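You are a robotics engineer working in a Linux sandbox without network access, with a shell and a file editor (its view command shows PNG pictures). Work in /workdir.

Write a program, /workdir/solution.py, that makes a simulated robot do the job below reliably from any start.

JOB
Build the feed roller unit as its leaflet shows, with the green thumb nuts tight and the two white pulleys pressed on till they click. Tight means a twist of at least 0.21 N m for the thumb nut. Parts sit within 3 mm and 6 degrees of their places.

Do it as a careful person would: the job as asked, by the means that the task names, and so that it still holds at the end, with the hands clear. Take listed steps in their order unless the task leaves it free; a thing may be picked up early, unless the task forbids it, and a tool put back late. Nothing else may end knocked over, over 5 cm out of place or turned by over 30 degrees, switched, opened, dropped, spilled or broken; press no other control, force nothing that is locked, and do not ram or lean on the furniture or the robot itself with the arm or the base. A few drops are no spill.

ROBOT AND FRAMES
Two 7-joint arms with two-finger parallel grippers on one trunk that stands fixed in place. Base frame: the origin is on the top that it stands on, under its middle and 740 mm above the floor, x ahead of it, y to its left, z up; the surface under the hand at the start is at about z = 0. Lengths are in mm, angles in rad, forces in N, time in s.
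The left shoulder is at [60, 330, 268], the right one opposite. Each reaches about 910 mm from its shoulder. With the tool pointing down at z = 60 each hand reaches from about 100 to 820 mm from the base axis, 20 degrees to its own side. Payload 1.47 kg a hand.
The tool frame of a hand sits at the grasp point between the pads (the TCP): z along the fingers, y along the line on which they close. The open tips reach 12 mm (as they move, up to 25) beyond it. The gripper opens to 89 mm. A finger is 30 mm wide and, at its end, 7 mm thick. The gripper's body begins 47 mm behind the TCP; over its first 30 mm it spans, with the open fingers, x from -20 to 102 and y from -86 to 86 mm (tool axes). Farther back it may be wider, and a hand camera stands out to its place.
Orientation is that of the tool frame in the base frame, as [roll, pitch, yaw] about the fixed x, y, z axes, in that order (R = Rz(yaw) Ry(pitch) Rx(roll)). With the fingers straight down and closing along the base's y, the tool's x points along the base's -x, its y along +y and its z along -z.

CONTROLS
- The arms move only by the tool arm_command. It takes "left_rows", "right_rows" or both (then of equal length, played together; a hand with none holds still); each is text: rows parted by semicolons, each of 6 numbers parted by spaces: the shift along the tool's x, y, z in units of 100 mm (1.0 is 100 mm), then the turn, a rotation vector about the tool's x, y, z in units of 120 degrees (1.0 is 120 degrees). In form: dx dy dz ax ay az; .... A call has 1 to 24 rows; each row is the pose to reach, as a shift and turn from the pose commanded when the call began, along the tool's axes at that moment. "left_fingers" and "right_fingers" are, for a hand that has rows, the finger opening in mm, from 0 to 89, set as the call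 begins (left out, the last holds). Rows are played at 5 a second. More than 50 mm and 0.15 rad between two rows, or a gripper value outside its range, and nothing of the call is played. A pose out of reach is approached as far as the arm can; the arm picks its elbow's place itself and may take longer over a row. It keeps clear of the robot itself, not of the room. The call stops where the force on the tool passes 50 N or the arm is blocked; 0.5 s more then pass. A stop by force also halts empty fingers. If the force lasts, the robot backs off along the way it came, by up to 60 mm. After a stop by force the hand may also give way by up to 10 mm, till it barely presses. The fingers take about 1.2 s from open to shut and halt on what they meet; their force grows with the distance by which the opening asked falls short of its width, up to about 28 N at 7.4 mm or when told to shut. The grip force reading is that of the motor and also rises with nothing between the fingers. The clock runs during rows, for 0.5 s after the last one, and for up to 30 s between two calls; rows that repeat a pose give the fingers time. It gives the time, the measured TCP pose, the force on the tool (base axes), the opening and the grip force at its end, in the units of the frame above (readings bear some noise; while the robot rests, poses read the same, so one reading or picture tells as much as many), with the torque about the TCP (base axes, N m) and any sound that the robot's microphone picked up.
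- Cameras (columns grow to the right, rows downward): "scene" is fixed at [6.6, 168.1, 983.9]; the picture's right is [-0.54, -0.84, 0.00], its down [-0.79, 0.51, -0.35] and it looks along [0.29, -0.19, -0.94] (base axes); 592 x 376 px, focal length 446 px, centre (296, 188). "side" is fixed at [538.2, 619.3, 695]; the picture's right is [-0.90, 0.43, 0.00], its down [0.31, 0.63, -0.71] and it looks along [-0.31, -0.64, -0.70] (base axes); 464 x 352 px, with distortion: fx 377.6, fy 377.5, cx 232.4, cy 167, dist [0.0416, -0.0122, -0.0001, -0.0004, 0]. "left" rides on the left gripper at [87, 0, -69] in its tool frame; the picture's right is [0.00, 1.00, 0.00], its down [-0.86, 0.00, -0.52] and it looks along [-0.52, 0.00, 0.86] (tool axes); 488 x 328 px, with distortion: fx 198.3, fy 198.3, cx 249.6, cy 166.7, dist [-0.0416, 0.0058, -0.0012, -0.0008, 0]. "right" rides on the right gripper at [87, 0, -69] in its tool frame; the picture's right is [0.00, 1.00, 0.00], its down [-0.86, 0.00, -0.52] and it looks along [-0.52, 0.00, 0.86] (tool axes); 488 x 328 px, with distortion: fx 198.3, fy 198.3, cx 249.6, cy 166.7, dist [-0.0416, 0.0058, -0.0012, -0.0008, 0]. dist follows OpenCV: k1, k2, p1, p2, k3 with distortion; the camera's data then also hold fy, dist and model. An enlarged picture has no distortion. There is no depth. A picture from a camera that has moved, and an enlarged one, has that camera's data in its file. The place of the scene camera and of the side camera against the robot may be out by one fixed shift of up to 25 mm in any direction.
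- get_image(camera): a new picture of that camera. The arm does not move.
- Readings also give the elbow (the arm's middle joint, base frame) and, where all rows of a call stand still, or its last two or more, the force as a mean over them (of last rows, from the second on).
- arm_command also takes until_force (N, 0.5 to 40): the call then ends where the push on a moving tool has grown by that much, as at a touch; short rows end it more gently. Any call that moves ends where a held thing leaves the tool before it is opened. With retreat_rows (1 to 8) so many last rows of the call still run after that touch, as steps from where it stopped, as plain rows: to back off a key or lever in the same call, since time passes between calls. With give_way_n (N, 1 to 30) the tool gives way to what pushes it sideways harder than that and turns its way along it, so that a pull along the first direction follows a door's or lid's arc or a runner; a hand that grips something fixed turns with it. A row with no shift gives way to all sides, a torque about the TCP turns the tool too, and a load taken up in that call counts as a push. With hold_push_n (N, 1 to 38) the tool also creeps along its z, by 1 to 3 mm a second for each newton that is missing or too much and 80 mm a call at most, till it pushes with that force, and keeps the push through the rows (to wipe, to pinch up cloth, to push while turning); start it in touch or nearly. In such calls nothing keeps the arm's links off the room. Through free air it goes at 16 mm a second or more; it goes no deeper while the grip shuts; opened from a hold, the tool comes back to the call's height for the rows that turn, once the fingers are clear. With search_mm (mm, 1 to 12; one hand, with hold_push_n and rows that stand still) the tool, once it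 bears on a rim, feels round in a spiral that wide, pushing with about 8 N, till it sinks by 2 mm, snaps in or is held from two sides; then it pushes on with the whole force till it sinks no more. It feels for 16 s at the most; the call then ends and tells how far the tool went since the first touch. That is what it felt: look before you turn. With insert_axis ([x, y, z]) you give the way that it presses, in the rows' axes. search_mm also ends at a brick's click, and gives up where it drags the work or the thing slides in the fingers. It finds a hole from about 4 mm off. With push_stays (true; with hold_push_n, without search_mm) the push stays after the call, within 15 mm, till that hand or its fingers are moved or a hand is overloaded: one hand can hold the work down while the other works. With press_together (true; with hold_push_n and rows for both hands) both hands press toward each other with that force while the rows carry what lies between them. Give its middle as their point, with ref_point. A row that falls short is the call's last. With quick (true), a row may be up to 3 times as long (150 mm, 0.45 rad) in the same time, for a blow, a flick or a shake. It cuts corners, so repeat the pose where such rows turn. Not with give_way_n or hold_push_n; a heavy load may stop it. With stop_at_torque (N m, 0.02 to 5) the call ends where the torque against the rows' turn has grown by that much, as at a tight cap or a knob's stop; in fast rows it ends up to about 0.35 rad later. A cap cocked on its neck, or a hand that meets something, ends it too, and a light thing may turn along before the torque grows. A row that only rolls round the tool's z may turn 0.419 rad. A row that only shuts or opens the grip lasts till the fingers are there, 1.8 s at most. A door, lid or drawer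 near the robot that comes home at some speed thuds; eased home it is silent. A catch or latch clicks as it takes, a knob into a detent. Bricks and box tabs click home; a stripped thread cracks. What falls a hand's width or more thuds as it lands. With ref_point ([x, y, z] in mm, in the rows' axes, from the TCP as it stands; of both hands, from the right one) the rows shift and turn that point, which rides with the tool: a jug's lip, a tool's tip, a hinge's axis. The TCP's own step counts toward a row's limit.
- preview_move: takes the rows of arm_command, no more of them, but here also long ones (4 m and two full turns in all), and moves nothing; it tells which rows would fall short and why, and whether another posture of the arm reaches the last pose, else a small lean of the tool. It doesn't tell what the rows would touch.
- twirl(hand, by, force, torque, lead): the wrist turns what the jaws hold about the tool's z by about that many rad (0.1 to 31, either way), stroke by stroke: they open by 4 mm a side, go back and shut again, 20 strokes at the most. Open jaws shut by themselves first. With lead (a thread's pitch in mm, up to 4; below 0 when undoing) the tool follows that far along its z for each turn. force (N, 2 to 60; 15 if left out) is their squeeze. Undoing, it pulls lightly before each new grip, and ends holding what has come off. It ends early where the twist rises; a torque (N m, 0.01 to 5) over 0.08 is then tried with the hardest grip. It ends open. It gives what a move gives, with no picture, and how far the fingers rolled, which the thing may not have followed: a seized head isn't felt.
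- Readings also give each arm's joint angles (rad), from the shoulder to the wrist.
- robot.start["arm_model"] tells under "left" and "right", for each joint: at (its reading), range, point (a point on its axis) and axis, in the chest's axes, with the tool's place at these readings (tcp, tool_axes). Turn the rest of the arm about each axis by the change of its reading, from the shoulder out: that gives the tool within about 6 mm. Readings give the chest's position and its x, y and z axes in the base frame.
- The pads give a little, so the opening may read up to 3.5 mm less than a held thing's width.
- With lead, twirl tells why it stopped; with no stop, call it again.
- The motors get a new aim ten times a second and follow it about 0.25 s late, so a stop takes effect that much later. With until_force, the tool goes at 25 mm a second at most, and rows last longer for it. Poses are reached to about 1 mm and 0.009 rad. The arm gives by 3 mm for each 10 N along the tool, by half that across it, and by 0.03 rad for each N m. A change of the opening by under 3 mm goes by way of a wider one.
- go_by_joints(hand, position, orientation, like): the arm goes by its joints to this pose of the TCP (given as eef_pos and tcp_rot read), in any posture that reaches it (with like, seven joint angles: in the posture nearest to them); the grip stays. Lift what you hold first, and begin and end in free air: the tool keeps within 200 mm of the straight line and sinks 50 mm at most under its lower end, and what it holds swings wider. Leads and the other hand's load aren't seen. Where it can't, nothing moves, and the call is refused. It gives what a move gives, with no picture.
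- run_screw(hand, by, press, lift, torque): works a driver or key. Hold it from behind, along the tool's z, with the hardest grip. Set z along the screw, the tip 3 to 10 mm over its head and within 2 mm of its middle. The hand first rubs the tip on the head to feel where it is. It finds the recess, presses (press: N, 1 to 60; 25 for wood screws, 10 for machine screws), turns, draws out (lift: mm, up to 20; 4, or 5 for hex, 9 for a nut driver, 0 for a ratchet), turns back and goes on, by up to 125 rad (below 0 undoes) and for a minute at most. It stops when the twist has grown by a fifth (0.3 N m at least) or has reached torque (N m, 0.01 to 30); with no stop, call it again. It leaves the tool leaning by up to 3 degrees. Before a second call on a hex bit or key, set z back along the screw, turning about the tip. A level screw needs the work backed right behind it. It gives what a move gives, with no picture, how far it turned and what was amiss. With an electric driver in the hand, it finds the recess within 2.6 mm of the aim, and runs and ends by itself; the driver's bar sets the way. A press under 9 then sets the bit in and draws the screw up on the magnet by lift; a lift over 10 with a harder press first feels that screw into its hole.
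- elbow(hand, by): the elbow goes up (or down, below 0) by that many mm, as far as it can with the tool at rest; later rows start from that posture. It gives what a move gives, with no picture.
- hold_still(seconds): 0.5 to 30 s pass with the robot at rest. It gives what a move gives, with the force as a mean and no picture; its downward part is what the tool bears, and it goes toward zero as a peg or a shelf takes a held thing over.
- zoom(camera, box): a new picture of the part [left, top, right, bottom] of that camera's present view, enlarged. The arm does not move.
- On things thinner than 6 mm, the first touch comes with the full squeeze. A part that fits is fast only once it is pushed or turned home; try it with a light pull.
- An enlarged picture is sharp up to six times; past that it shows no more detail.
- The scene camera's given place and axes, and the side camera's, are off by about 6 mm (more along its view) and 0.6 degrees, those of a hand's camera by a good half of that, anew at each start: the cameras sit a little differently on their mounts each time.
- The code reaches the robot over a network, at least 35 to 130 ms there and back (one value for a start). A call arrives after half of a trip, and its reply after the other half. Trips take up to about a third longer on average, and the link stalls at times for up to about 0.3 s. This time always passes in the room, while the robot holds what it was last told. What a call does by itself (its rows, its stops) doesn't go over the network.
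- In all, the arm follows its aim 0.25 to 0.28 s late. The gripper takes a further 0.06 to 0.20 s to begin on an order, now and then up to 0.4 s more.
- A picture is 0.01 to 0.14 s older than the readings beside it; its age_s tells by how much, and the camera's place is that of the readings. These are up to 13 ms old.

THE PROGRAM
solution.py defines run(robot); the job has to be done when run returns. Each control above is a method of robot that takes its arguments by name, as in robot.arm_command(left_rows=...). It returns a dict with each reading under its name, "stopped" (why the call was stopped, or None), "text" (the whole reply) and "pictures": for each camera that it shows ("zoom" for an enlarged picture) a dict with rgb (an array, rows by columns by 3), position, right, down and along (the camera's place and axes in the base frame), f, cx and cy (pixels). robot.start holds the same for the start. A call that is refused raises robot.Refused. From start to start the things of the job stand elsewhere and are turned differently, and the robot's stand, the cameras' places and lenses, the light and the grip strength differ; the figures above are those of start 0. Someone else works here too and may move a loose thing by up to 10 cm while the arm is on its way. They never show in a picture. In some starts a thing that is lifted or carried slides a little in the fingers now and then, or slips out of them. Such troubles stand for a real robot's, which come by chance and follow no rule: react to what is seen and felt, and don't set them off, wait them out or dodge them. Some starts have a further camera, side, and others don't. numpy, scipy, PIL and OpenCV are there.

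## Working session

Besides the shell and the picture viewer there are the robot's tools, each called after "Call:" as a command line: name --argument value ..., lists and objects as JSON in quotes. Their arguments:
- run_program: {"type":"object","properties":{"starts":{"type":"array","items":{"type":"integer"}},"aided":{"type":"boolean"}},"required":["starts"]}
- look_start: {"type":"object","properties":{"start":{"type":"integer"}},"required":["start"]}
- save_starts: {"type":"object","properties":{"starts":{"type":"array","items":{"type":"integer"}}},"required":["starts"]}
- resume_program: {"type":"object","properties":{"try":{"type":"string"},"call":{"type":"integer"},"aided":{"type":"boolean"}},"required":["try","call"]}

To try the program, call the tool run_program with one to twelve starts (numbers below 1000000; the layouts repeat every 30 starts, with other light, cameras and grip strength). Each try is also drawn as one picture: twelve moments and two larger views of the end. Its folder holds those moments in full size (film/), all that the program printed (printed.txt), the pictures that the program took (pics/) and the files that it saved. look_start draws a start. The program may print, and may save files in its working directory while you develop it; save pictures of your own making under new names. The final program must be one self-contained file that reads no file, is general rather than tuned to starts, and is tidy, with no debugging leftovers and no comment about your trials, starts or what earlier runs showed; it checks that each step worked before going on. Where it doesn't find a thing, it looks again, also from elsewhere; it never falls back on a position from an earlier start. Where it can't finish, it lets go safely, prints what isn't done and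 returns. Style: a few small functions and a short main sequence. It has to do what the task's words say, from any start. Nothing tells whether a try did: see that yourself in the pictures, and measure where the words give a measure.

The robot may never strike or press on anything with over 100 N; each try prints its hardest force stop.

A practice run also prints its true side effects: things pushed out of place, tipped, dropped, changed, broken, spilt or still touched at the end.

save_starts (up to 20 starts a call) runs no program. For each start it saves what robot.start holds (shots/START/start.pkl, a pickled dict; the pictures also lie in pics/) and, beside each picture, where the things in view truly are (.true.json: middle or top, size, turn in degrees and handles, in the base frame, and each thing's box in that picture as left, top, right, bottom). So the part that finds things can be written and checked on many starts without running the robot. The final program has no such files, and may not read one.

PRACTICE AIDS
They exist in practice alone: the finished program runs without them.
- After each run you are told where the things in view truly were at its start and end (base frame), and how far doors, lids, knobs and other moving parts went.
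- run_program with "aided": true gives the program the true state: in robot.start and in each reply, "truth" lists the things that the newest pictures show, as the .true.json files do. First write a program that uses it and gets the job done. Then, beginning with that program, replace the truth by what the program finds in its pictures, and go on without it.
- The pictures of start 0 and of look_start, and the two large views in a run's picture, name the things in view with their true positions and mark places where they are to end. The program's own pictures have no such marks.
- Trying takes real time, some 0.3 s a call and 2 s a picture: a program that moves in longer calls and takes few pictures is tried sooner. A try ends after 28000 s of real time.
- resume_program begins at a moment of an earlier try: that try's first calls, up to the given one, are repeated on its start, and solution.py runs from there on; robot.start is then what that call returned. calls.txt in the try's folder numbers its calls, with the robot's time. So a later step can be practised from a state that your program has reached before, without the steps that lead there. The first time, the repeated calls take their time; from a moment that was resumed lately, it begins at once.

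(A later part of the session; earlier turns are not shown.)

```bash
cd /workdir; wc -l src/*; cat src/10* src/20*
```

```text
  134 src/10_head.py
  111 src/20_parts.py
  194 src/30_vision.py
  192 src/35_find.py
  161 src/40_arm.py
   95 src/45_grasp.py
  332 src/50_bench.py
  323 src/60_work.py
   12 src/70_main.py
 1554 total
"""Builds the feed roller unit.

Both hand cameras are calibrated on the base plate and survey the bench. Each
part is then measured from close by, stood upright if need be, carried over,
measured again in the fingers, fitted by touch and checked where it sits.
Lengths are in mm, angles in rad, forces in N.
"""
from collections import Counter, namedtuple
from contextlib import suppress
from functools import lru_cache
from itertools import product

import cv2
import numpy as np
from scipy.optimize import least_squares
from scipy.spatial.transform import Rotation

X, Y, Z = np.eye(3)
DEG = np.pi / 180
LEVEL = X + Y
FLIP = np.diag([1.0, -1.0, -1.0])
WRIST = 247.0


# ---------------------------------------------------------------- geometry

class Pose(namedtuple("Pose", "p R")):
    """A place and a rotation matrix; a @ b is the pose b, given in a's frame."""

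    def __matmul__(self, other):
        return Pose(self.p + self.R @ other.p, self.R @ other.R)

    def inverse(self):
        return Pose(-self.R.T @ self.p, self.R.T)

    def moved(self, shift):
        return Pose(self.p + shift, self.R)

    def carry(self, points):
        return self.p + points @ self.R.T

    @property
    def axis(self):
        return self.R[:, 2]


def unit(v):
    return v / (np.linalg.norm(v, axis=-1, keepdims=True) + 1e-12)


def apart(a, b):
    """The level distance between places."""
    return np.linalg.norm((a - b) * LEVEL, axis=-1)


def spin(vector):
    return cv2.Rodrigues(np.asarray(vector, float))[0]


def turn_between(start, end):
    """The rotation vector, in base axes, that takes one orientation to another."""
    return Rotation.from_matrix(end @ start.T).as_rotvec()


def heading(angle):
    return np.array([np.cos(angle), np.sin(angle), 0.0])


def bearing(v):
    return np.arctan2(v[1], v[0])


def wrap(angle):
    return (angle + np.pi) % (2 * np.pi) - np.pi


def tilt_of(axis):
    return np.arccos(np.clip(axis[2], -1, 1))


def leaning(azimuth, tilt):
    """The orientation whose z leans by tilt toward azimuth."""
    return spin(Z * azimuth) @ spin(Y * tilt)


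def pointing_down(yaw, pitch=0.0):
    """The tool's orientation with its camera side toward yaw, raised by pitch."""
    return leaning(yaw, -pitch) @ FLIP


def more_upright(pose, most):
    """The tool's pose, turned about the wrist till it leans by no more than most, at the same height."""
    R = spin(unit(np.cross(Z, pose.axis)) * max(0, tilt_of(-pose.axis) - most)) @ pose.R
    return Pose(pose.p + WRIST * (R[:, 2] - pose.axis) * LEVEL, R)


def spread(reach, step):
    return np.arange(-(reach // step), reach // step + 1) * step


def grid(*ranges):
    return np.stack(np.meshgrid(*ranges, indexing="ij"), -1).reshape(-1, len(ranges))


def circle(radius, centre, count):
    """Points of a level circle, each followed by its tangent."""
    angle = (np.arange(count) + 0.5) * 2 * np.pi / count
    c, s, zero = np.cos(angle), np.sin(angle), np.zeros(count)
    return np.c_[centre + radius * np.c_[c, s, zero], -s, c, zero]


def segment(start, end, count):
    """Points of a straight edge, each followed by its tangent."""
    start, end = np.asarray(start, float), np.asarray(end, float)
    share = (np.arange(count)[:, None] + 0.5) / count
    return np.c_[start + share * (end - start), np.tile(unit(end - start), (count, 1))]


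class Block(namedtuple("Block", "centre half top yaw radius slope", defaults=(0.0, 0.0, 0.0))):
    """An obstacle: a rounded rectangle on the bench, with a top that may rise along its x."""

    def offsets(self, points):
        """How far points lie beside the block, and how far over its top."""
        dx, dy = points[..., 0] - self.centre[0], points[..., 1] - self.centre[1]
        c, s = np.cos(self.yaw), np.sin(self.yaw)
        x, y = c * dx + s * dy, c * dy - s * dx
        beside = np.hypot((np.abs(x) - self.half[0]).clip(0), (np.abs(y) - self.half[1]).clip(0)) - self.radius
        return beside, points[..., 2] - self.top - self.slope * (x + self.half[0]).clip(0, 2 * self.half[0])

    def gap(self, points):
        beside, over = self.offsets(points)
        return np.maximum(beside, over * 2 / (1 + 2 * self.slope))


# ------------------------------------------------------------------- parts

class Round:
    """A turned part: cylinders (radius, length) from foot to top, about its middle."""

    rolls = np.arange(0, 360, 12) * DEG

    def __init__(self, name, steps, bore=0.0, hub=0.0, chamfer=0.7, reversible=False):
        self.name, self.bore, self.reversible = name, bore, reversible
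        self.length = sum(length for _, length in steps)
        self.radius = max(radius for radius, _ in steps)
        levels = np.cumsum([0] + [length for _, length in steps]) - self.length / 2
        self.steps = np.c_[[radius for radius, _ in steps], levels[:-1], levels[1:]]
        rims = [(r, z, inward) for r, low, high in self.steps for z, inward in ((low, chamfer), (high, -chamfer))]
        rims += [(r, side * self.length / 2, -side * inward) for r, inward in ((bore, chamfer), (hub, 0)) if r
                 for side in (-1, 1)]
        self.rims = np.vstack([np.c_[circle(r, Z * z, count), np.full(count, inward)]
                               for r, z, inward in rims for count in [int(14 + 1.6 * r)]])
        self.width, self.long = 2 * self.radius, self.length > 50
        low, high = self.waist = self.steps[self.steps[:, 0].argmax(), 1:]
        self.skin = np.vstack([circle(0.85 * self.radius, Z * z, 16)[:, :3] for z in np.linspace(low + 1, high - 1, 4)])
        self.corners = grid([-self.radius, self.radius], [-self.radius, self.radius], [-self.length / 2, self.length / 2])

    def outline(self, eye):
        """The rims and flanks seen from eye, as points and tangents in the part's frame."""
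        foreshortening = np.linalg.norm(np.cross(self.rims[:, 3:6], unit(eye)), axis=1)
        edges = [self.rims[np.arange(len(self.rims)) * 0.618 % 1 < foreshortening]]
        for (radius, low, high), side in product(self.steps, (-1, 1)):
            foot = radius * heading(bearing(eye) + side * np.arccos(radius / max(np.hypot(*eye[:2]), radius)))
            count = min(int((high - low) * np.hypot(*unit(eye)[:2]) / 2.2), 16)
            edges.append(np.c_[segment(foot + Z * low, foot + Z * high, count), np.zeros(count)])
        edges = np.vstack(edges)
        edges = edges[~self.hides(edges[:, :3], eye)]
        return edges[:, :3] + edges[:, 6:] * Z, edges[:, 3:6]

    def hides(self, points, eye):
        ray, hidden = eye - points, np.zeros(len(points), bool)
        nearest = -(points[:, :2] * ray[:, :2]).sum(1) / (ray[:, :2] ** 2).sum(1)
        for radius, low, high in self.steps:
            first, last = np.sort((np.array([low + 0.1, high - 0.1]) - points[:, 2:]) / (ray[:, 2:] + 1e-9)).clip(0, 1).T
            passing = points[:, :2] + nearest.clip(first, last)[:, None] * ray[:, :2]
            hidden |= (last > first) & (np.hypot(*passing.T) < radius - 0.1)
        return hidden

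    def depth(self, R):
        """How far the part reaches below its middle when turned by R."""
        rise = R[2, 2]
        return (self.steps[:, :1] * np.sqrt(max(1 - rise ** 2, 0)) - self.steps[:, 1:] * rise).max()

    def block(self, pose):
        half = (np.hypot(*pose.axis[:2]) * self.length / 2, 0)
        return Block(pose.p, half, pose.p[2] + self.depth(-pose.R), bearing(pose.axis), self.radius)


class Plate:
    """A flat bar with holes (place along x, radius), about its middle."""

    rolls, reversible, long = (0.0, np.pi), True, False

    def __init__(self, name, size, holes=()):
        self.name, self.size = name, np.array(size, float)
        self.width, self.length, self.waist = size[1], size[2], (-size[2] / 2, size[2] / 2)
        self.corners = self.size / 2 * grid([-1, 1], [-1, 1], [-1, 1])
        rim = self.corners[[1, 5, 7, 3]]
        self.edges = np.vstack([segment(rim[k - 1], rim[k], 16 + 14 * (k % 2)) for k in range(4)]
                               + [circle(r, X * x + Z * (size[2] / 2 - 0.7), 20) for x, r in holes])

    def outline(self, eye):
        return self.edges[:, :3], self.edges[:, 3:]

    def depth(self, R):
        return np.abs(R[2]) @ self.size / 2

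    def block(self, pose):
        return Block(pose.p, self.size / 2, pose.p[2] + self.depth(pose.R), bearing(pose.R[:, 0]))


SHAFT_X, STUD_X, STUD_TOP, UNIT_TOP, SLOPE = 17.0, 66.0, 127.0, 122.0, 1.45
BASE = Plate("base plate", (180, 80, 16), [(-SHAFT_X, 7.15), (SHAFT_X, 7.15)])
TOP = Plate("top plate", (164, 40, 10), [(-STUD_X, 4.4), (-SHAFT_X, 7.15), (SHAFT_X, 7.15), (STUD_X, 4.4)])
PAD = Plate("pad", (225, 150, 8))
RACK = Plate("pin rack", (84, 84, 15))
BUSH = Round("bronze bush", [(7, 9.5), (11, 9)], bore=4.15)
SHAFT = Round("roller shaft", [(4, 17), (5, 77), (4, 22), (3, 14)], chamfer=0.5)
ROLLER = Round("feed roller", [(15, 22)], bore=5.2, hub=9.5, chamfer=1.0, reversible=True)
SLEEVE = Round("short sleeve", [(9, 30)], bore=5.2, reversible=True)
PILLAR = Round("long pillar", [(8, 88)], bore=4.3, reversible=True)
NUT = Round("thumb nut", [(9, 6), (14.8, 10)], bore=4.1, chamfer=0.6)
PULLEY = Round("pulley", [(13, 14)], bore=3.0, chamfer=0.2, reversible=True)

# The leaflet's steps: the part, its places along the base plate, the height of its middle
# over the base plate's top when it is home, and the height at which its foot first engages.
Step = namedtuple("Step", "shape places middle mouth")
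ON_SHAFTS, ON_STUDS = (SHAFT_X, -SHAFT_X), (STUD_X, -STUD_X)
STEPS = [Step(BUSH, ON_SHAFTS, -0.25, 0), Step(SHAFT, ON_SHAFTS, 57, 9), Step(ROLLER, ON_SHAFTS, 20, 122),
         Step(SLEEVE, ON_SHAFTS, 46, 122), Step(ROLLER, ON_SHAFTS, 72, 122), Step(PILLAR, ON_STUDS, 44, 111),
         Step(TOP, (0.0,), 93, 111), Step(NUT, ON_STUDS, 106, 111), Step(BUSH, ON_SHAFTS, 97.75, 122),
         Step(PULLEY, ON_SHAFTS, 115, 122)]
ORDER = [(step, x) for step in STEPS for x in step.places]
KIT = Counter(step.shape for step, _ in ORDER)

# What the robot reports when a part has come fast.
FAST = {NUT: "torque asked for", PULLEY: "snap"}

# Lowest and highest tint against the bench (log red/green, log green/blue), and log brightness against the surround.
TINTS = {BASE: ((-0.7, -0.15), (-0.17, 0.17)), TOP: ((-2, -2), (-0.2, -0.18)), PAD: ((-0.05, 0.1), (0.45, 0.8)),
         BUSH: ((-0.05, 0.1), (0.6, 1.6)), ROLLER: ((0.25, 0.1), (2, 2)), SLEEVE: ((-0.2, -0.3), (0.25, 0.25)),
         NUT: ((-3, 0.1), (-0.25, 2)), PULLEY: ((-0.15, -0.15), (0.2, 0.2)),
         PILLAR: ((-0.2, -0.3), (0.3, 0.45)), SHAFT: ((-0.2, -0.3), (0.35, 0.6))}
TINTS[RACK] = TINTS[PAD]
SHADES = {SLEEVE: (-9, -0.25), PULLEY: (0, 9)}
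```

```bash
cd /workdir; cat src/60* src/70*
```

```text
# ---------------------------------------------------------------- handling

PROBES = np.vstack([circle(radius, 0, count)[:, :3] for radius, count in ((0, 2), (1.2, 5), (0, 1), (2.4, 9))])

# A part is stood up by stages: the tilt at which it is put down, and the pitches of the grips that get it there.
STAGES = [(0, range(0, 61, 10)), (90, range(75, 151, 15)), (180, (150, 165, 180))]


class Fitter:
    """Takes parts from the bench and fits them to the unit."""

    def __init__(self, bench):
        self.bench, self.failed, self.origin = bench, [], None

    def doubt(self, grip):
        """How much the grips that have failed speak against this one."""
        return sum(1 + 2 * np.exp(-np.sum((tool.axis - grip.tool.axis) ** 2) / 0.06)
                   + 3 * np.exp(-np.sum(turn_between(tool.R, grip.tool.R) ** 2) / 0.25)
                   for arm, tool in self.failed if arm is grip.arm and apart(tool.p, grip.tool.p) < 40)

    def grips(self, part, pitches):
        """The ways to take the part that are still worth a try, the best first."""
        options = grips(part, self.bench.ready_arms(), self.bench.blocks(part), pitches)
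        options = [grip._replace(cost=grip.cost + doubt + 0.5 * (grip.arm is not self.bench.active))
                   for grip in options for doubt in [self.doubt(grip)] if doubt < 5.5]
        return sorted(options, key=lambda grip: grip.cost)

    def direct_grip(self, part, step, x, pitches):
        """The best grip with which the part can go straight to its seat, if there is one."""
        shape, options, found = part.shape, [], {}
        rise = part.pose.axis[2]
        if (abs(rise) if shape.reversible else rise) < 0.995 and not (shape.long or shape is TOP):
            return None
        for grip in self.grips(part, pitches):
            key = (grip.arm, *grip.held.p, grip.pitch)
            if key not in found and len(found) < 12:
                seats = alike(shape, seat_on(grip.arm.base, step, x))
                found[key] = easiest(grip.arm, deliveries(shape, grip.held, seats, self.bench.blocks(part), leeway(step)))
                options += [grip._replace(cost=grip.cost + cost) for cost, _ in found[key][:1]]
        return min(options, key=lambda grip: grip.cost, default=None)

    def free_spots(self, part):
        """Level, roomy places on the bench within easy reach, the best first."""
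        spots = self.bench.base.p * Y + grid(np.arange(140.0, 480, 20), np.arange(-320.0, 321, 20), [0.0])
        level, room = np.zeros(len(spots)), np.full(len(spots), 70.0)
        for block in self.bench.blocks(part):
            beside = block.offsets(spots)[0]
            if block.top < PAD.length + 1:
                inner = block._replace(half=np.subtract(block.half, 30)).offsets(spots)[0] <= 0
                level, beside = np.where(inner, block.top, level), np.where(inner, 70, 2 * beside)
            room = np.minimum(room, beside - min(block.top + 100 * block.slope, 150) / 4)
        reach = np.min([np.abs(apart(spots, arm.shoulder) - 400) for arm in self.bench.ready_arms()], axis=0)
        cost = (70 - room) / 10 + reach / 150 + apart(spots, self.bench.base.p) / 400
        fits = [Fit(part.shape, Pose(spot + Z * z, np.eye(3)), -c) for spot, z, c, r in zip(spots, level, cost, room) if r > 25]
        return [fit.pose.p for fit in distinct(fits, 70)]

    def neighbours(self, part, within):
        """The other small loose parts that come so near to the part, the nearest first."""
        gaps = [(part.shape.block(part.pose).offsets(other.pose.p)[0] - other.shape.width / 2, other)
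                for other in without(self.bench.loose, part) if other.shape not in (TOP, SHAFT)]
        return [other for gap, other in sorted(gaps, key=lambda pair: pair[0]) if gap < within]

    def make_way(self, parts):
        """Moves one of the parts, or else one that is in their way, to where it is easy to take."""
        movable = [part for part in parts if part.shape is not TOP]
        if not any(map(self.restage, movable + [other for part in parts for other in self.neighbours(part, 40)])):
            self.bench.loose = [part for part in self.bench.loose if part.shape is not parts[0].shape]
            self.failed = []
            raise Trouble(f"there is no way to take the {parts[0].shape.name}")

    def berths(self, part, tilt):
        """Poses at that tilt on the free spots, each with a cost that includes taking the part up again."""
        shape, berths = part.shape, []
        for rank, spot in enumerate(self.free_spots(part)[:5]):
            for azimuth in np.arange(0, 360, 20) * DEG:
                R = leaning(azimuth, tilt * DEG)
                seat = Pose(spot + Z * shape.depth(R), R)
                if azimuth == 0 or tilt == 90:
                    onward = grips(Fit(shape, seat, 1.0), self.bench.ready_arms(), self.bench.blocks(part),
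                                   {tilt / 1.5, -tilt / 1.5})
                berths += [(rank / 2 + grip.cost, seat) for grip in onward[:1]]
        return berths

    def restagings(self, part, tilt, pitches):
        """Ways to put the part down at that tilt: the cost, the grip and the part's new pose."""
        kinds, options, blocks = {}, [], self.bench.blocks(part)
        for grip in self.grips(part, {sign * pitch for pitch in pitches for sign in (-1, 1)}):
            kinds.setdefault((grip.arm, *grip.held.p, grip.pitch), grip)
        for (onward, berth), grip in product(self.berths(part, tilt) if kinds else (), list(kinds.values())[:9]):
            seat = berth @ Pose(0 * X, spin(Z * np.pi * (grip.pitch > 0)))
            if grip.arm.strain(seat @ grip.held.inverse()) < np.inf:
                ways = easiest(grip.arm, deliveries(part.shape, grip.held, [seat], blocks, 13))
                options += [(grip.cost + cost + onward, grip, seat) for cost, _ in ways]
        return options

    def restage(self, part):
        """Stands the part on a free spot, or brings it a stage nearer to that; tells whether there was a way."""
        for tilt, pitches in STAGES[1:2] if part.shape is SHAFT else STAGES:
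            options = self.restagings(part, tilt, pitches)
            if options:
                _, grip, seat = min(options, key=lambda option: option[0])
                self.take(part, grip)
                if not self.set_down(grip.arm, [seat]):
                    raise Trouble(f"the {part.shape.name} cannot be put down as planned")
                self.bench.search(self.origin)
                return True
        return False

    def clasp(self, part, grip):
        """Looks at the part once more from just above, and shuts the fingers on it."""
        arm, shape, tool = grip.arm, part.shape, grip.tool
        up = unit(Z - tool.R[2, 1] * tool.R[:, 1])
        self.failed.append((arm, tool))
        arm.signs = ""
        if not self.bench.travel(arm, tool.moved(up * (85 if shape is SHAFT else 50))):
            raise Trouble(f"the {arm.side} arm cannot get over the {shape.name}")
        arm.grip(shape.width + SPARE)
        view = arm.look(part.pose.p, size_of(shape))
        seen = scan([view], shape, [part.pose], grid(spread(4, 0.5), spread(4, 0.5), [0.0]))[0].pose
        seen = refine([view], shape, seen, (2, 2, 0, 0, 0, 0))
        self.bench.loose, self.origin = without(self.bench.loose, part), part
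        if seen.score < 0.35:
            raise Trouble(f"the {shape.name} is not where it was")
        tool = tool.moved(seen.pose.p - part.pose.p)
        if arm.move(tool.moved(up * 20), 12, until_force=6):
            arm.move(tool, 5, until_force=6)
        if np.linalg.norm(arm.pose.p - tool.p) > 3.5:
            raise Trouble(f"the fingers cannot get down to the {shape.name}")
        held = Pose(arm.pose.inverse().carry(tool.carry(grip.held.p)) * (1, 0, 1), grip.held.R)
        arm.grip(0)
        if not shape.width - 4.5 < arm.width < shape.width + 2.5:
            raise Trouble(f"the {shape.name} is not in the fingers")
        arm.load = Load(shape, held)
        self.failed.pop()

    def take(self, part, grip):
        self.clasp(part, grip)
        grip.arm.shift(Z * 25, 8)

    def in_hand(self, arm):
        """Measures where the load now sits in the fingers."""
        shape, pose = arm.load.shape, arm.pose @ arm.load.held
        fit = in_fingers(arm.look(pose.p, size_of(shape) + 10), shape, pose, arm.pose)
        if fit.score > 0.35:
            arm.load = Load(shape, arm.pose.inverse() @ fit.pose)

    def bring(self, arm, seats, over, most_drop):
        """Carries the load to so far over one of the like seats; gives the tool pose that seats it, if it got there."""
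        (shape, held), place = arm.load, seats[0].p
        for _, tool in easiest(arm, deliveries(shape, held, seats, self.bench.blocks(), most_drop))[:5]:
            if self.bench.travel(arm, tool.moved(Z * (place[2] + over - (tool @ held).p[2]))):
                self.in_hand(arm)
                return Pose(place, (tool @ held).R) @ arm.load.held.inverse()
        return None

    def enter(self, arm, tool, mouth):
        """Lowers the load into a mouth that lies so far over the tool pose, probing all round; tells whether it is in."""
        level, depth = tool.p[2] + mouth, 3.2 if arm.load.shape is NUT else 5.5
        for offset in PROBES:
            touch = Pose(tool.p * LEVEL + offset + Z * level, tool.R)
            if not arm.move(touch.moved(Z * 8), 20, until_force=8):
                break
            arm.move(touch.moved(-Z * (depth + 3.5)), 3, until_force=5, give_way_n=1.5)
            if arm.pose.p[2] < level - depth:
                return True
            level = arm.pose.p[2]
        return False

    def slide(self, arm, height):
        """Guides the load down its shaft or hole till the tool is at that height or it goes no farther."""
        for _ in range(4):
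            before = arm.pose.p[2]
            if before < height + 2.5:
                return
            arm.shift(Z * (height - 1 - arm.aim.p[2]), 4, until_force=7, give_way_n=1.5)

    def tighten(self, arm, lowest):
        """Runs the nut down till the twist rises; the tool keeps level with it."""
        arm.load = None
        for _ in range(6):
            if arm.twirl(by=31, force=15, torque=0.28, lead=1.25)["stopped"] or arm.pose.p[2] < lowest - 3:
                return
            if arm.pose.p[2] > lowest + 4:
                arm.shift(Z * (lowest + 3 - arm.aim.p[2]))

    def let_go(self, arm):
        arm.load = None
        if arm.width < 60:
            arm.grip(arm.width + SPARE + 1)
        arm.shift(Z * 30, 10)

    def drive_home(self, arm, step, x):
        """Screws, presses or slides the engaged load to its seat and lets go."""
        seated = arm.pose.moved(Z * (seat_on(arm.base, step, x).p - (arm.pose @ arm.load.held).p))
        if step.shape is NUT:
            self.tighten(arm, seated.p[2])
        elif step.shape is PULLEY:
            arm.shift(Z * (seated.p[2] - 12 - arm.aim.p[2]), 2, until_force=30)
        else:
            self.slide(arm, release(step.shape, seated, self.bench.blocks(), leeway(step))[1].p[2])
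        self.let_go(arm)

    def choose(self, step, x):
        """The part and the grip for a step; None if something had to be moved first."""
        shape, options = step.shape, []
        for _ in range(2):
            parts = [part for part in self.bench.loose if part.shape is shape]
            if parts:
                break
            self.bench.search(None)
        parts = [part for part in self.bench.loose if part.shape is shape]
        if not parts:
            raise Stuck(f"no {shape.name} is to be found")
        for pitches in ([0], (-70, *range(-60, 61, 15), 70))[:1 + (shape.long or shape is TOP)]:
            options = options or [(grip.cost - part.pose.p[2] / 10, part, grip) for part in parts
                                  for grip in [self.direct_grip(part, step, x, pitches)] if grip]
        if not options or shape is TOP and self.neighbours(parts[0], 2):
            return self.make_way(sorted(parts, key=lambda part: -part.pose.axis[2]))
        return min(options, key=lambda option: option[0])[1:]

    def engage(self, arm, step, x):
        """Brings the load to its place and starts it there."""
        over = entry(step) + UNIT_TOP + 20 - step.mouth
        for _ in range(4):
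            tool = self.bring(arm, alike(step.shape, seat_on(arm.base, step, x)), over, leeway(step))
            if tool is None:
                raise Trouble(f"the {arm.side} arm cannot bring the {step.shape.name} to its place")
            if self.enter(arm, tool, entry(step)):
                return
            self.bench.inspect(arm, step, x, 0.0)
        raise Trouble(f"the {step.shape.name} does not go in")

    def redo(self, part, step, x):
        """Takes hold of a part that is on the unit but not home, by the nearer arm, and drives it on."""
        options = self.grips(part, [0])
        if options:
            grip = min(options, key=lambda grip: apart(grip.arm.shoulder, part.pose.p) / 50 + grip.cost)
            try:
                self.clasp(part, grip)
                self.drive_home(grip.arm, step, x)
            except Trouble as trouble:
                print(trouble)
                self.let_go(grip.arm)

    def secure(self, step, x, enough):
        """Sees that the part is on the unit, and works on it till it is home and fast."""
        for _ in range(5):
            arm = self.bench.active
            part = self.bench.inspect(arm, step, x, enough)
            if not part:
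                raise Trouble(f"the {step.shape.name} is not on the unit")
            if FAST.get(step.shape, "") in arm.signs and part.pose.p[2] < seat_on(arm.base, step, x).p[2] + 2.5:
                return
            self.redo(part, step, x)
        raise Stuck(f"the {step.shape.name} does not go home")

    def fit(self, step, x):
        """One try at taking a part to its seat; tells whether it is home."""
        choice = self.choose(step, x)
        if not choice:
            return False
        self.take(*choice)
        arm, enough = choice[1].arm, 0.5
        try:
            self.engage(arm, step, x)
            enough = 0.42
            self.drive_home(arm, step, x)
        except Slip as slip:
            print(slip)
            self.let_go(arm)
        self.secure(step, x, enough)
        return True

    def set_down(self, arm, seats):
        """Puts the load on the bench, or a standing shaft into its socket; tells whether the arm got there."""
        shape, tool = arm.load.shape, self.bring(arm, seats, 35, 13)
        if tool is None:
            return False
        if shape is SHAFT and seats[0].axis[2] > 0.99:
            self.enter(arm, tool, 15)
        self.origin = Fit(shape, tool @ arm.load.held, 1.0)
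        arm.move(release(shape, tool, self.bench.blocks(), 13)[1].moved(-2 * Z), 3, until_force=3)
        self.let_go(arm)
        return True

    def put_back(self, arm):
        """Sets the load down where it came from, else on a free spot, else right under the hand."""
        shape, pose, _ = self.origin
        spots = [spot + Z * shape.depth(pose.R) for spot in self.free_spots(self.origin)[:3]]
        if not any(self.set_down(arm, seats) for seats in [[pose]] + [alike(shape, Pose(spot, pose.R)) for spot in spots]):
            arm.shift(-Z * arm.aim.p[2], 5, until_force=3)
            self.let_go(arm)

    def free_hand(self):
        arm = self.bench.active
        if arm and arm.load:
            self.put_back(arm)
        elif arm and arm.pose.p[2] < 200:
            self.let_go(arm)

    def install(self, step, x):
        """Tries till the part is home; after any trouble it frees the hand and looks for what has gone astray."""
        astray, self.failed = False, []
        for _ in range(16):
            try:
                if astray:
                    self.free_hand()
                    self.bench.search(self.origin)
                if self.fit(step, x):
                    return self.bench.done.append((step, x))
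                astray = False
            except Trouble as trouble:
                print(trouble)
                astray = True
        raise Stuck(f"the {step.shape.name} could not be fitted")

    def withdraw(self):
        """Lets go of any load on the bench and takes the hands clear."""
        with suppress(Trouble):
            self.free_hand()
        with suppress(Trouble):
            self.bench.park(self.bench.active or self.bench.arms[0])


def run(robot):
    bench = Bench(robot)
    fitter = Fitter(bench)
    try:
        bench.take_stock()
        for step, x in ORDER:
            fitter.install(step, x)
    except Stuck as reason:
        print(f"Given up: {reason}. Not fitted:", ", ".join(step.shape.name for step, _ in ORDER[len(bench.done):]))
    fitter.withdraw()
```

```bash
cd /workdir; cat src/40* src/45*
```

```text
# --------------------------------------------------------------------- arm

class Trouble(Exception):
    """A step went wrong in a way that calls for another look and another try."""


class Slip(Trouble):
    """The load has left the fingers."""


class Stuck(Exception):
    """A step cannot be finished."""


def tip_reach(width):
    """How far the finger tips stand beyond the TCP at that opening."""
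    return np.sqrt(56.3 ** 2 - ((width - 17) / 2) ** 2) - 31.0


@lru_cache(maxsize=None)
def gripper(width, spacing=7):
    """Points on the gripper's and wrist's surface, in the tool frame."""
    tip, w = tip_reach(width), width / 2
    boxes = [((-15, w, tip - 42), (15, w + 7, tip), 1), ((-9, w + 7, tip - 47), (9, w + 13, tip - 11), 1),
             ((-16, w + 7, -47), (16, w + 24, tip - 43), 1), ((-16, w + 24, -60), (16, w + 38, tip - 53), 1),
             ((-16, w + 38, -85), (16, w / 1.5 + 57, -38), 1), ((-20, 0, -120), (32, 52, -47), 1),
             ((-57, 0, -118), (-33, 22, -82), 1), ((32, 0, -120), (80, 17, -88), 1),
             ((70, 0, -97), (108, 17, -66), 1), ((-42, 0, -310), (42, 48, -120), 3)]
    points = []
    for low, high, coarse in boxes:
        inside = grid(*(np.linspace(a, b, int((b - a) / spacing / coarse) + 2) for a, b in zip(low, high)))
        points.append(inside[((inside == low) & [True, False, True] | (inside == high)).any(1)
                             | (inside[:, 1] == w)])
    return np.vstack([np.vstack(points), np.vstack(points) * (1, -1, 1)])


Load = namedtuple("Load", "shape held")


class Arm:
    """One arm with its gripper and camera, and the load that it holds."""

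    def __init__(self, robot, side):
        self.robot, self.side, self.load, self.signs = robot, side, None, ""
        self.sign = 1 if side == "left" else -1
        self.shoulder = np.array([60.0, 330.0 * self.sign, 268.0])
        self.other_shoulder = np.array([95.0, -330.0 * self.sign, 262.0])
        self.note(robot.start)
        self.lens = robot.start["pictures"][side]
        self.mount = self.pose.inverse() @ camera_pose(self.lens)
        self.error, self.grey, self.base = np.zeros(6), np.ones(3), None

    def note(self, reply, aim=None):
        """Takes in a reply's readings; the aim stands unless the tool was held back from it."""
        names = ("eef_pos", "tcp_rot", "force", "wrist_torque", "grip_width")
        place, angles, self.force, self.torque, self.width = (np.array(reply[f"{self.side}_{n}"]) for n in names)
        self.pose = Pose(place, Rotation.from_euler("xyz", angles).as_matrix())
        slack = 2.5 if "out of reach" in reply.get("text", "") else 7
        self.arrived = aim is not None and not reply["stopped"] and np.linalg.norm(aim.p - place) < slack
        self.aim = aim if self.arrived else self.pose
        self.signs += f"{reply.get('heard')} {reply.get('stopped')} "
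        if self.load and (self.width < 0.62 * self.load.shape.width or "left the tool" in self.signs):
            lost, self.load = self.load.shape, None
            raise Slip(f"the {lost.name} slipped out of the fingers")
        return reply

    def hull(self, spacing):
        """Points on the hand, with its fingers open and shut, and on its load."""
        load = [self.load.held.carry(self.load.shape.corners)] if self.load else []
        return np.vstack([gripper(89, spacing), gripper(17, spacing), *load])

    def command(self, poses, fingers=None, **options):
        rows = [np.r_[step.p / 100, turn_between(np.eye(3), step.R) / (120 * DEG)]
                for step in (self.aim.inverse() @ pose for pose in poses)]
        options[self.side + "_rows"] = "; ".join(" ".join(f"{value:.5f}" for value in row) for row in rows)
        if fingers is not None:
            options[self.side + "_fingers"] = float(fingers)
        return self.note(self.robot.arm_command(**options), poses[-1])

    def move(self, target, step=30.0, **options):
        """Goes straight to the target; tells whether it got there."""
        while True:
            shift, turn = target.p - self.aim.p, turn_between(self.aim.R, target.R)
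            count = int(max(np.linalg.norm(shift) / step, np.linalg.norm(turn) / 0.13)) + 1
            self.command([Pose(self.aim.p + shift * k / count, spin(turn * k / count) @ self.aim.R)
                          for k in range(1, min(count, 24) + 1)], **options)
            if count <= 24 or not self.arrived:
                return self.arrived

    def shift(self, by, step=30.0, **options):
        return self.move(self.aim.moved(by), step, **options)

    def grip(self, width):
        return self.command([self.aim], fingers=width)

    def twirl(self, **options):
        return self.note(self.robot.twirl(hand=self.side, **options))

    def posture(self, pose):
        """Joint angles for the pose with the elbow up and the arm in one plane."""
        wrist = pose.p - WRIST * pose.axis - self.shoulder
        azimuth, out = bearing(wrist), np.hypot(*wrist[:2]) - 76
        bend = np.arccos(np.clip((out ** 2 + wrist[2] ** 2 - 297.7 ** 2 - 351.2 ** 2) / (2 * 297.7 * 351.2), -0.92, 1))
        lift = np.arctan2(out, wrist[2]) - np.arctan2(351.2 * np.sin(bend), 297.7 + 351.2 * np.cos(bend)) - 0.178
        fold = bend + 0.401
        nod = np.pi - lift - fold - np.arcsin(pose.axis @ heading(azimuth))
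        roll = wrap(bearing(pose.R[:, 1]) + np.pi / 2 - azimuth)
        return np.array([-self.sign * azimuth, lift, 0, fold, 0, nod, self.sign * roll])

    def strain(self, pose):
        """How awkward the pose is for the arm; infinite if it is out of reach."""
        wrist = pose.p - WRIST * pose.axis - self.shoulder
        out = np.hypot(*wrist[:2])
        span = np.hypot(out - 76, wrist[2])
        first, *_, nod, roll = self.posture(pose)
        if out < 130 or not 116 < span < 632 or abs(roll) > 2.85 or abs(first) > 2.6 or not -1.0 < nod < 2.6:
            return np.inf
        cost = max(0, 260 - out) / 50 + max(0, (150 - span) / 15, (span - 570) / 40) + max(0, abs(roll) - 2.0)
        if apart(pose.p, self.other_shoulder) < 350:
            hand = pose.carry(gripper(40, 15)) - self.other_shoulder
            if np.linalg.norm(hand, axis=1).min() < 100:
                return np.inf
            cost += np.clip(125 - apart(hand, 0).min(), 0, 50) / 8
        return cost

    def swing(self, target):
        """Goes to the target by the joints, with the tool hanging nearly straight; tells whether it could."""
        if tilt_of(-self.aim.axis) > 0.45:
            self.move(more_upright(self.aim, 0.4))
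        goal = more_upright(target, 0.4) if tilt_of(-target.axis) > 0.45 else target
        angles = Rotation.from_matrix(goal.R).as_euler("xyz")
        try:
            self.note(self.robot.go_by_joints(hand=self.side, position=goal.p.tolist(), orientation=angles.tolist(),
                                              like=self.posture(goal).tolist()), goal)
        except self.robot.Refused:
            return False
        return self.arrived and (goal is target or self.move(target))

    def look(self, point, size):
        """An enlarged picture, about size mm high at the point."""
        x, y, depth = (self.pose @ self.mount).inverse().carry(point)
        half = np.clip(size / depth * self.lens["f"] / 2, 27, 164) * np.array([488 / 328, 1])
        bent = 1 + self.lens["dist"][0] * (x * x + y * y) / depth ** 2
        middle = np.array([self.lens["cx"], self.lens["cy"]]) + self.lens["f"] * bent * np.array([x, y]) / depth
        middle = middle.clip(half, np.array([488, 328]) - half)
        box = np.r_[middle - half, middle + half].round().astype(int).tolist()
        return View(self.robot.zoom(camera=self.side, box=box)["pictures"]["zoom"], depth, self.error, self.grey)

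    def sights(self, eye, point):
        """Tool poses that put the camera at eye with the point in clear view, each with a cost."""
        options = []
        for yaw, pitch in product(range(0, 360, 15), range(-24, 40, 12)):
            R = pointing_down(yaw * DEG, pitch * DEG)
            x, y, z = unit(point - eye) @ R
            offside = np.hypot(np.arctan2(-x, z) / DEG - 17, np.arcsin(y) / DEG / 2) / 8
            pose = Pose(eye - R @ self.mount.p, R)
            if offside < 2 and self.strain(pose) < np.inf:
                turn = np.linalg.norm(turn_between(self.aim.R, R))
                options.append((offside ** 2 + abs(pitch) / 30 + 0.4 * turn + self.strain(pose), pose))
        return options


# ----------------------------------------------------------- planning grips

SHOULDERS = [(60.0, 330.0, 0.0), (60.0, -330.0, 0.0)]
MAST = [Block((0, 0), (0, 0), 52, radius=54), Block((15, 0), (40, 35), 102), Block((0, 0), (0, 0), 2000, radius=30)]
# Leaflets slope up along the far side of the bench, and may do so beyond the ends of the survey too.
BOUNDS = MAST + [Block((1000, 0), (400, 2000), 450), *(Block((465, y), (95, 300), 0, slope=SLOPE) for y in (-1240, 1240))]
COLUMNS = [Block(foot, (0, 0), top, radius=radius) for foot in SHOULDERS for top, radius in ((97, 83), (300, 72))]
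SPARE, GRAZE, DROPS = 8, 1.0, np.r_[0:4, 4:61:3]

Grip = namedtuple("Grip", "cost arm tool held pitch")


def placed(points, poses):
    return np.array([pose.carry(points) for pose in poses])


def crowding(clouds, blocks):
    """For each cloud of points, a cost for its nearness to things; infinite if they may touch."""
    clouds = clouds.astype(np.float32)
    middle, lowest = clouds.mean((0, 1)), clouds[..., 2].min(0)
    reach = apart(clouds, middle).max(0) + 20
    gaps = [2 * clouds[..., 2].min(1)]
    for block in blocks:
        near = (reach > block.offsets(middle)[0]) & (lowest < block.top + 300 * block.slope + 10)
        if near.any():
            gaps.append(block.gap(clouds[:, near]).min(1))
    gaps = np.array(gaps)
    return np.where(gaps < 1.5, np.inf, 10 / gaps.clip(1.5, 20) - 0.5).sum(0)


@lru_cache(maxsize=None)
def holds(shape, pitch):
    """The part's orientation in the shut fingers, pitched by so many degrees, its possible places and their costs."""
    R, tip, (low, high) = spin(Y * pitch * DEG) @ FLIP, tip_reach(shape.width), shape.waist
    flat = isinstance(shape, Plate)
    anchors = grid(spread(36, 9) if flat else spread(24, 2) if pitch else [0], [0], tip - np.arange(-12, 24))
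    places = anchors - R @ Z * (high - min((high - low) / 2, 12))
    contact = places[:, None] + np.outer(np.arange(low + 0.25, high, 0.5), R @ Z)
    along, down = contact[..., 0] - flat * anchors[:, :1], contact[..., 2]
    inside = (np.minimum(15 - np.abs(along), tip - down) / 4).clip(0, 1) * (down > tip - 40) + 1e-9
    enough = 20 if shape.long else min(10, 0.6 * (high - low))
    off_middle = np.abs(np.average(contact[..., 0], 1, inside))
    under_foot = ((places[:, None] - grid([-15, 15], [0], [tip])) @ R)[..., 2].max(1) - shape.length / 2
    drop = (under_foot + 2).clip(0) * (abs(pitch) < 75)
    costs = 8 / np.minimum(inside.sum(1) / 2, enough) + (tip - anchors[:, 2]) / 50 + off_middle / 20 + (drop / 3) ** 2
    possible = (inside.sum(1) > 6) & (places[:, 2] + (shape.corners @ R[2]).min() > -42)
    return R, places[possible], costs[possible]


def grips(part, arms, blocks, pitches):
    """Ways for the arms to take hold of the part where it rests, the best first."""
    shape, hand, options = part.shape, gripper(part.shape.width + SPARE), []
    tips = grid([-15, -5, 5, 15], np.outer([-1, 1], (shape.width + SPARE) / 2 + np.array([0, 7])).ravel(),
                [tip_reach(shape.width)])
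    for end, roll, pitch in product([np.eye(3), FLIP][:1 + shape.reversible], shape.rolls, pitches):
        held, places, costs = holds(shape, pitch)
        R = part.pose.R @ end @ spin(Z * roll) @ held.T
        if R[2, 2] > -0.4 or abs(R[2, 1]) > 0.55 or not len(places):
            continue
        costs = costs + crowding(part.pose.p + (tips - places[:, None]) @ R.T + Z * GRAZE, blocks)
        place = places[costs.argmin()]
        tool = Pose(part.pose.p - R @ place, R)
        near = crowding(placed(hand, [tool]) + Z * GRAZE, blocks)[0]
        cost = costs.min() + 3 * R[2, 1] ** 2 + 2 * (1 + R[2, 2]) + near / 2
        options += [Grip(cost + arm.strain(tool), arm, tool, Pose(place, held), pitch) for arm in arms]
    return sorted((grip for grip in options if grip.cost < np.inf), key=lambda grip: grip.cost)


def release(shape, tool, blocks, most_drop):
    """The best pose, at the tool pose or straight over it, in which to open the fingers, with its cost."""
    drops, hand = DROPS[DROPS <= most_drop], tool.carry(gripper(shape.width + SPARE))
    costs = crowding(hand + Z * drops[:, None, None], blocks) / 2 + drops / 4
    return costs.min() + 2 * (1 + tool.R[2, 2]), tool.moved(Z * drops[costs.argmin()])


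def alike(shape, seat):
    """The poses, turned about the vertical, in which the part fills the same seat."""
    return [Pose(seat.p, spin(Z * roll) @ seat.R) for roll in shape.rolls]


def deliveries(shape, held, seats, blocks, most_drop):
    """Tool poses from which the held part can be let go at one of the seats or a little over it, each with a cost."""
    tools = [seat @ held.inverse() for seat in seats]
    return [release(shape, tool, blocks, most_drop) for tool in tools if tool.R[2, 2] < -0.3]


def easiest(arm, options):
    """Of tool poses with costs, unlike ones that the arm can take, with what they cost it, the best first."""
    kept = []
    for cost, tool in sorted(((cost + arm.strain(tool), tool) for cost, tool in options), key=lambda option: option[0]):
        if cost < np.inf and all(np.linalg.norm(turn_between(other.R, tool.R)) + apart(other.p, tool.p) / 60 > 0.6
                                 for _, other in kept):
            kept.append((cost, tool))
    return kept
```

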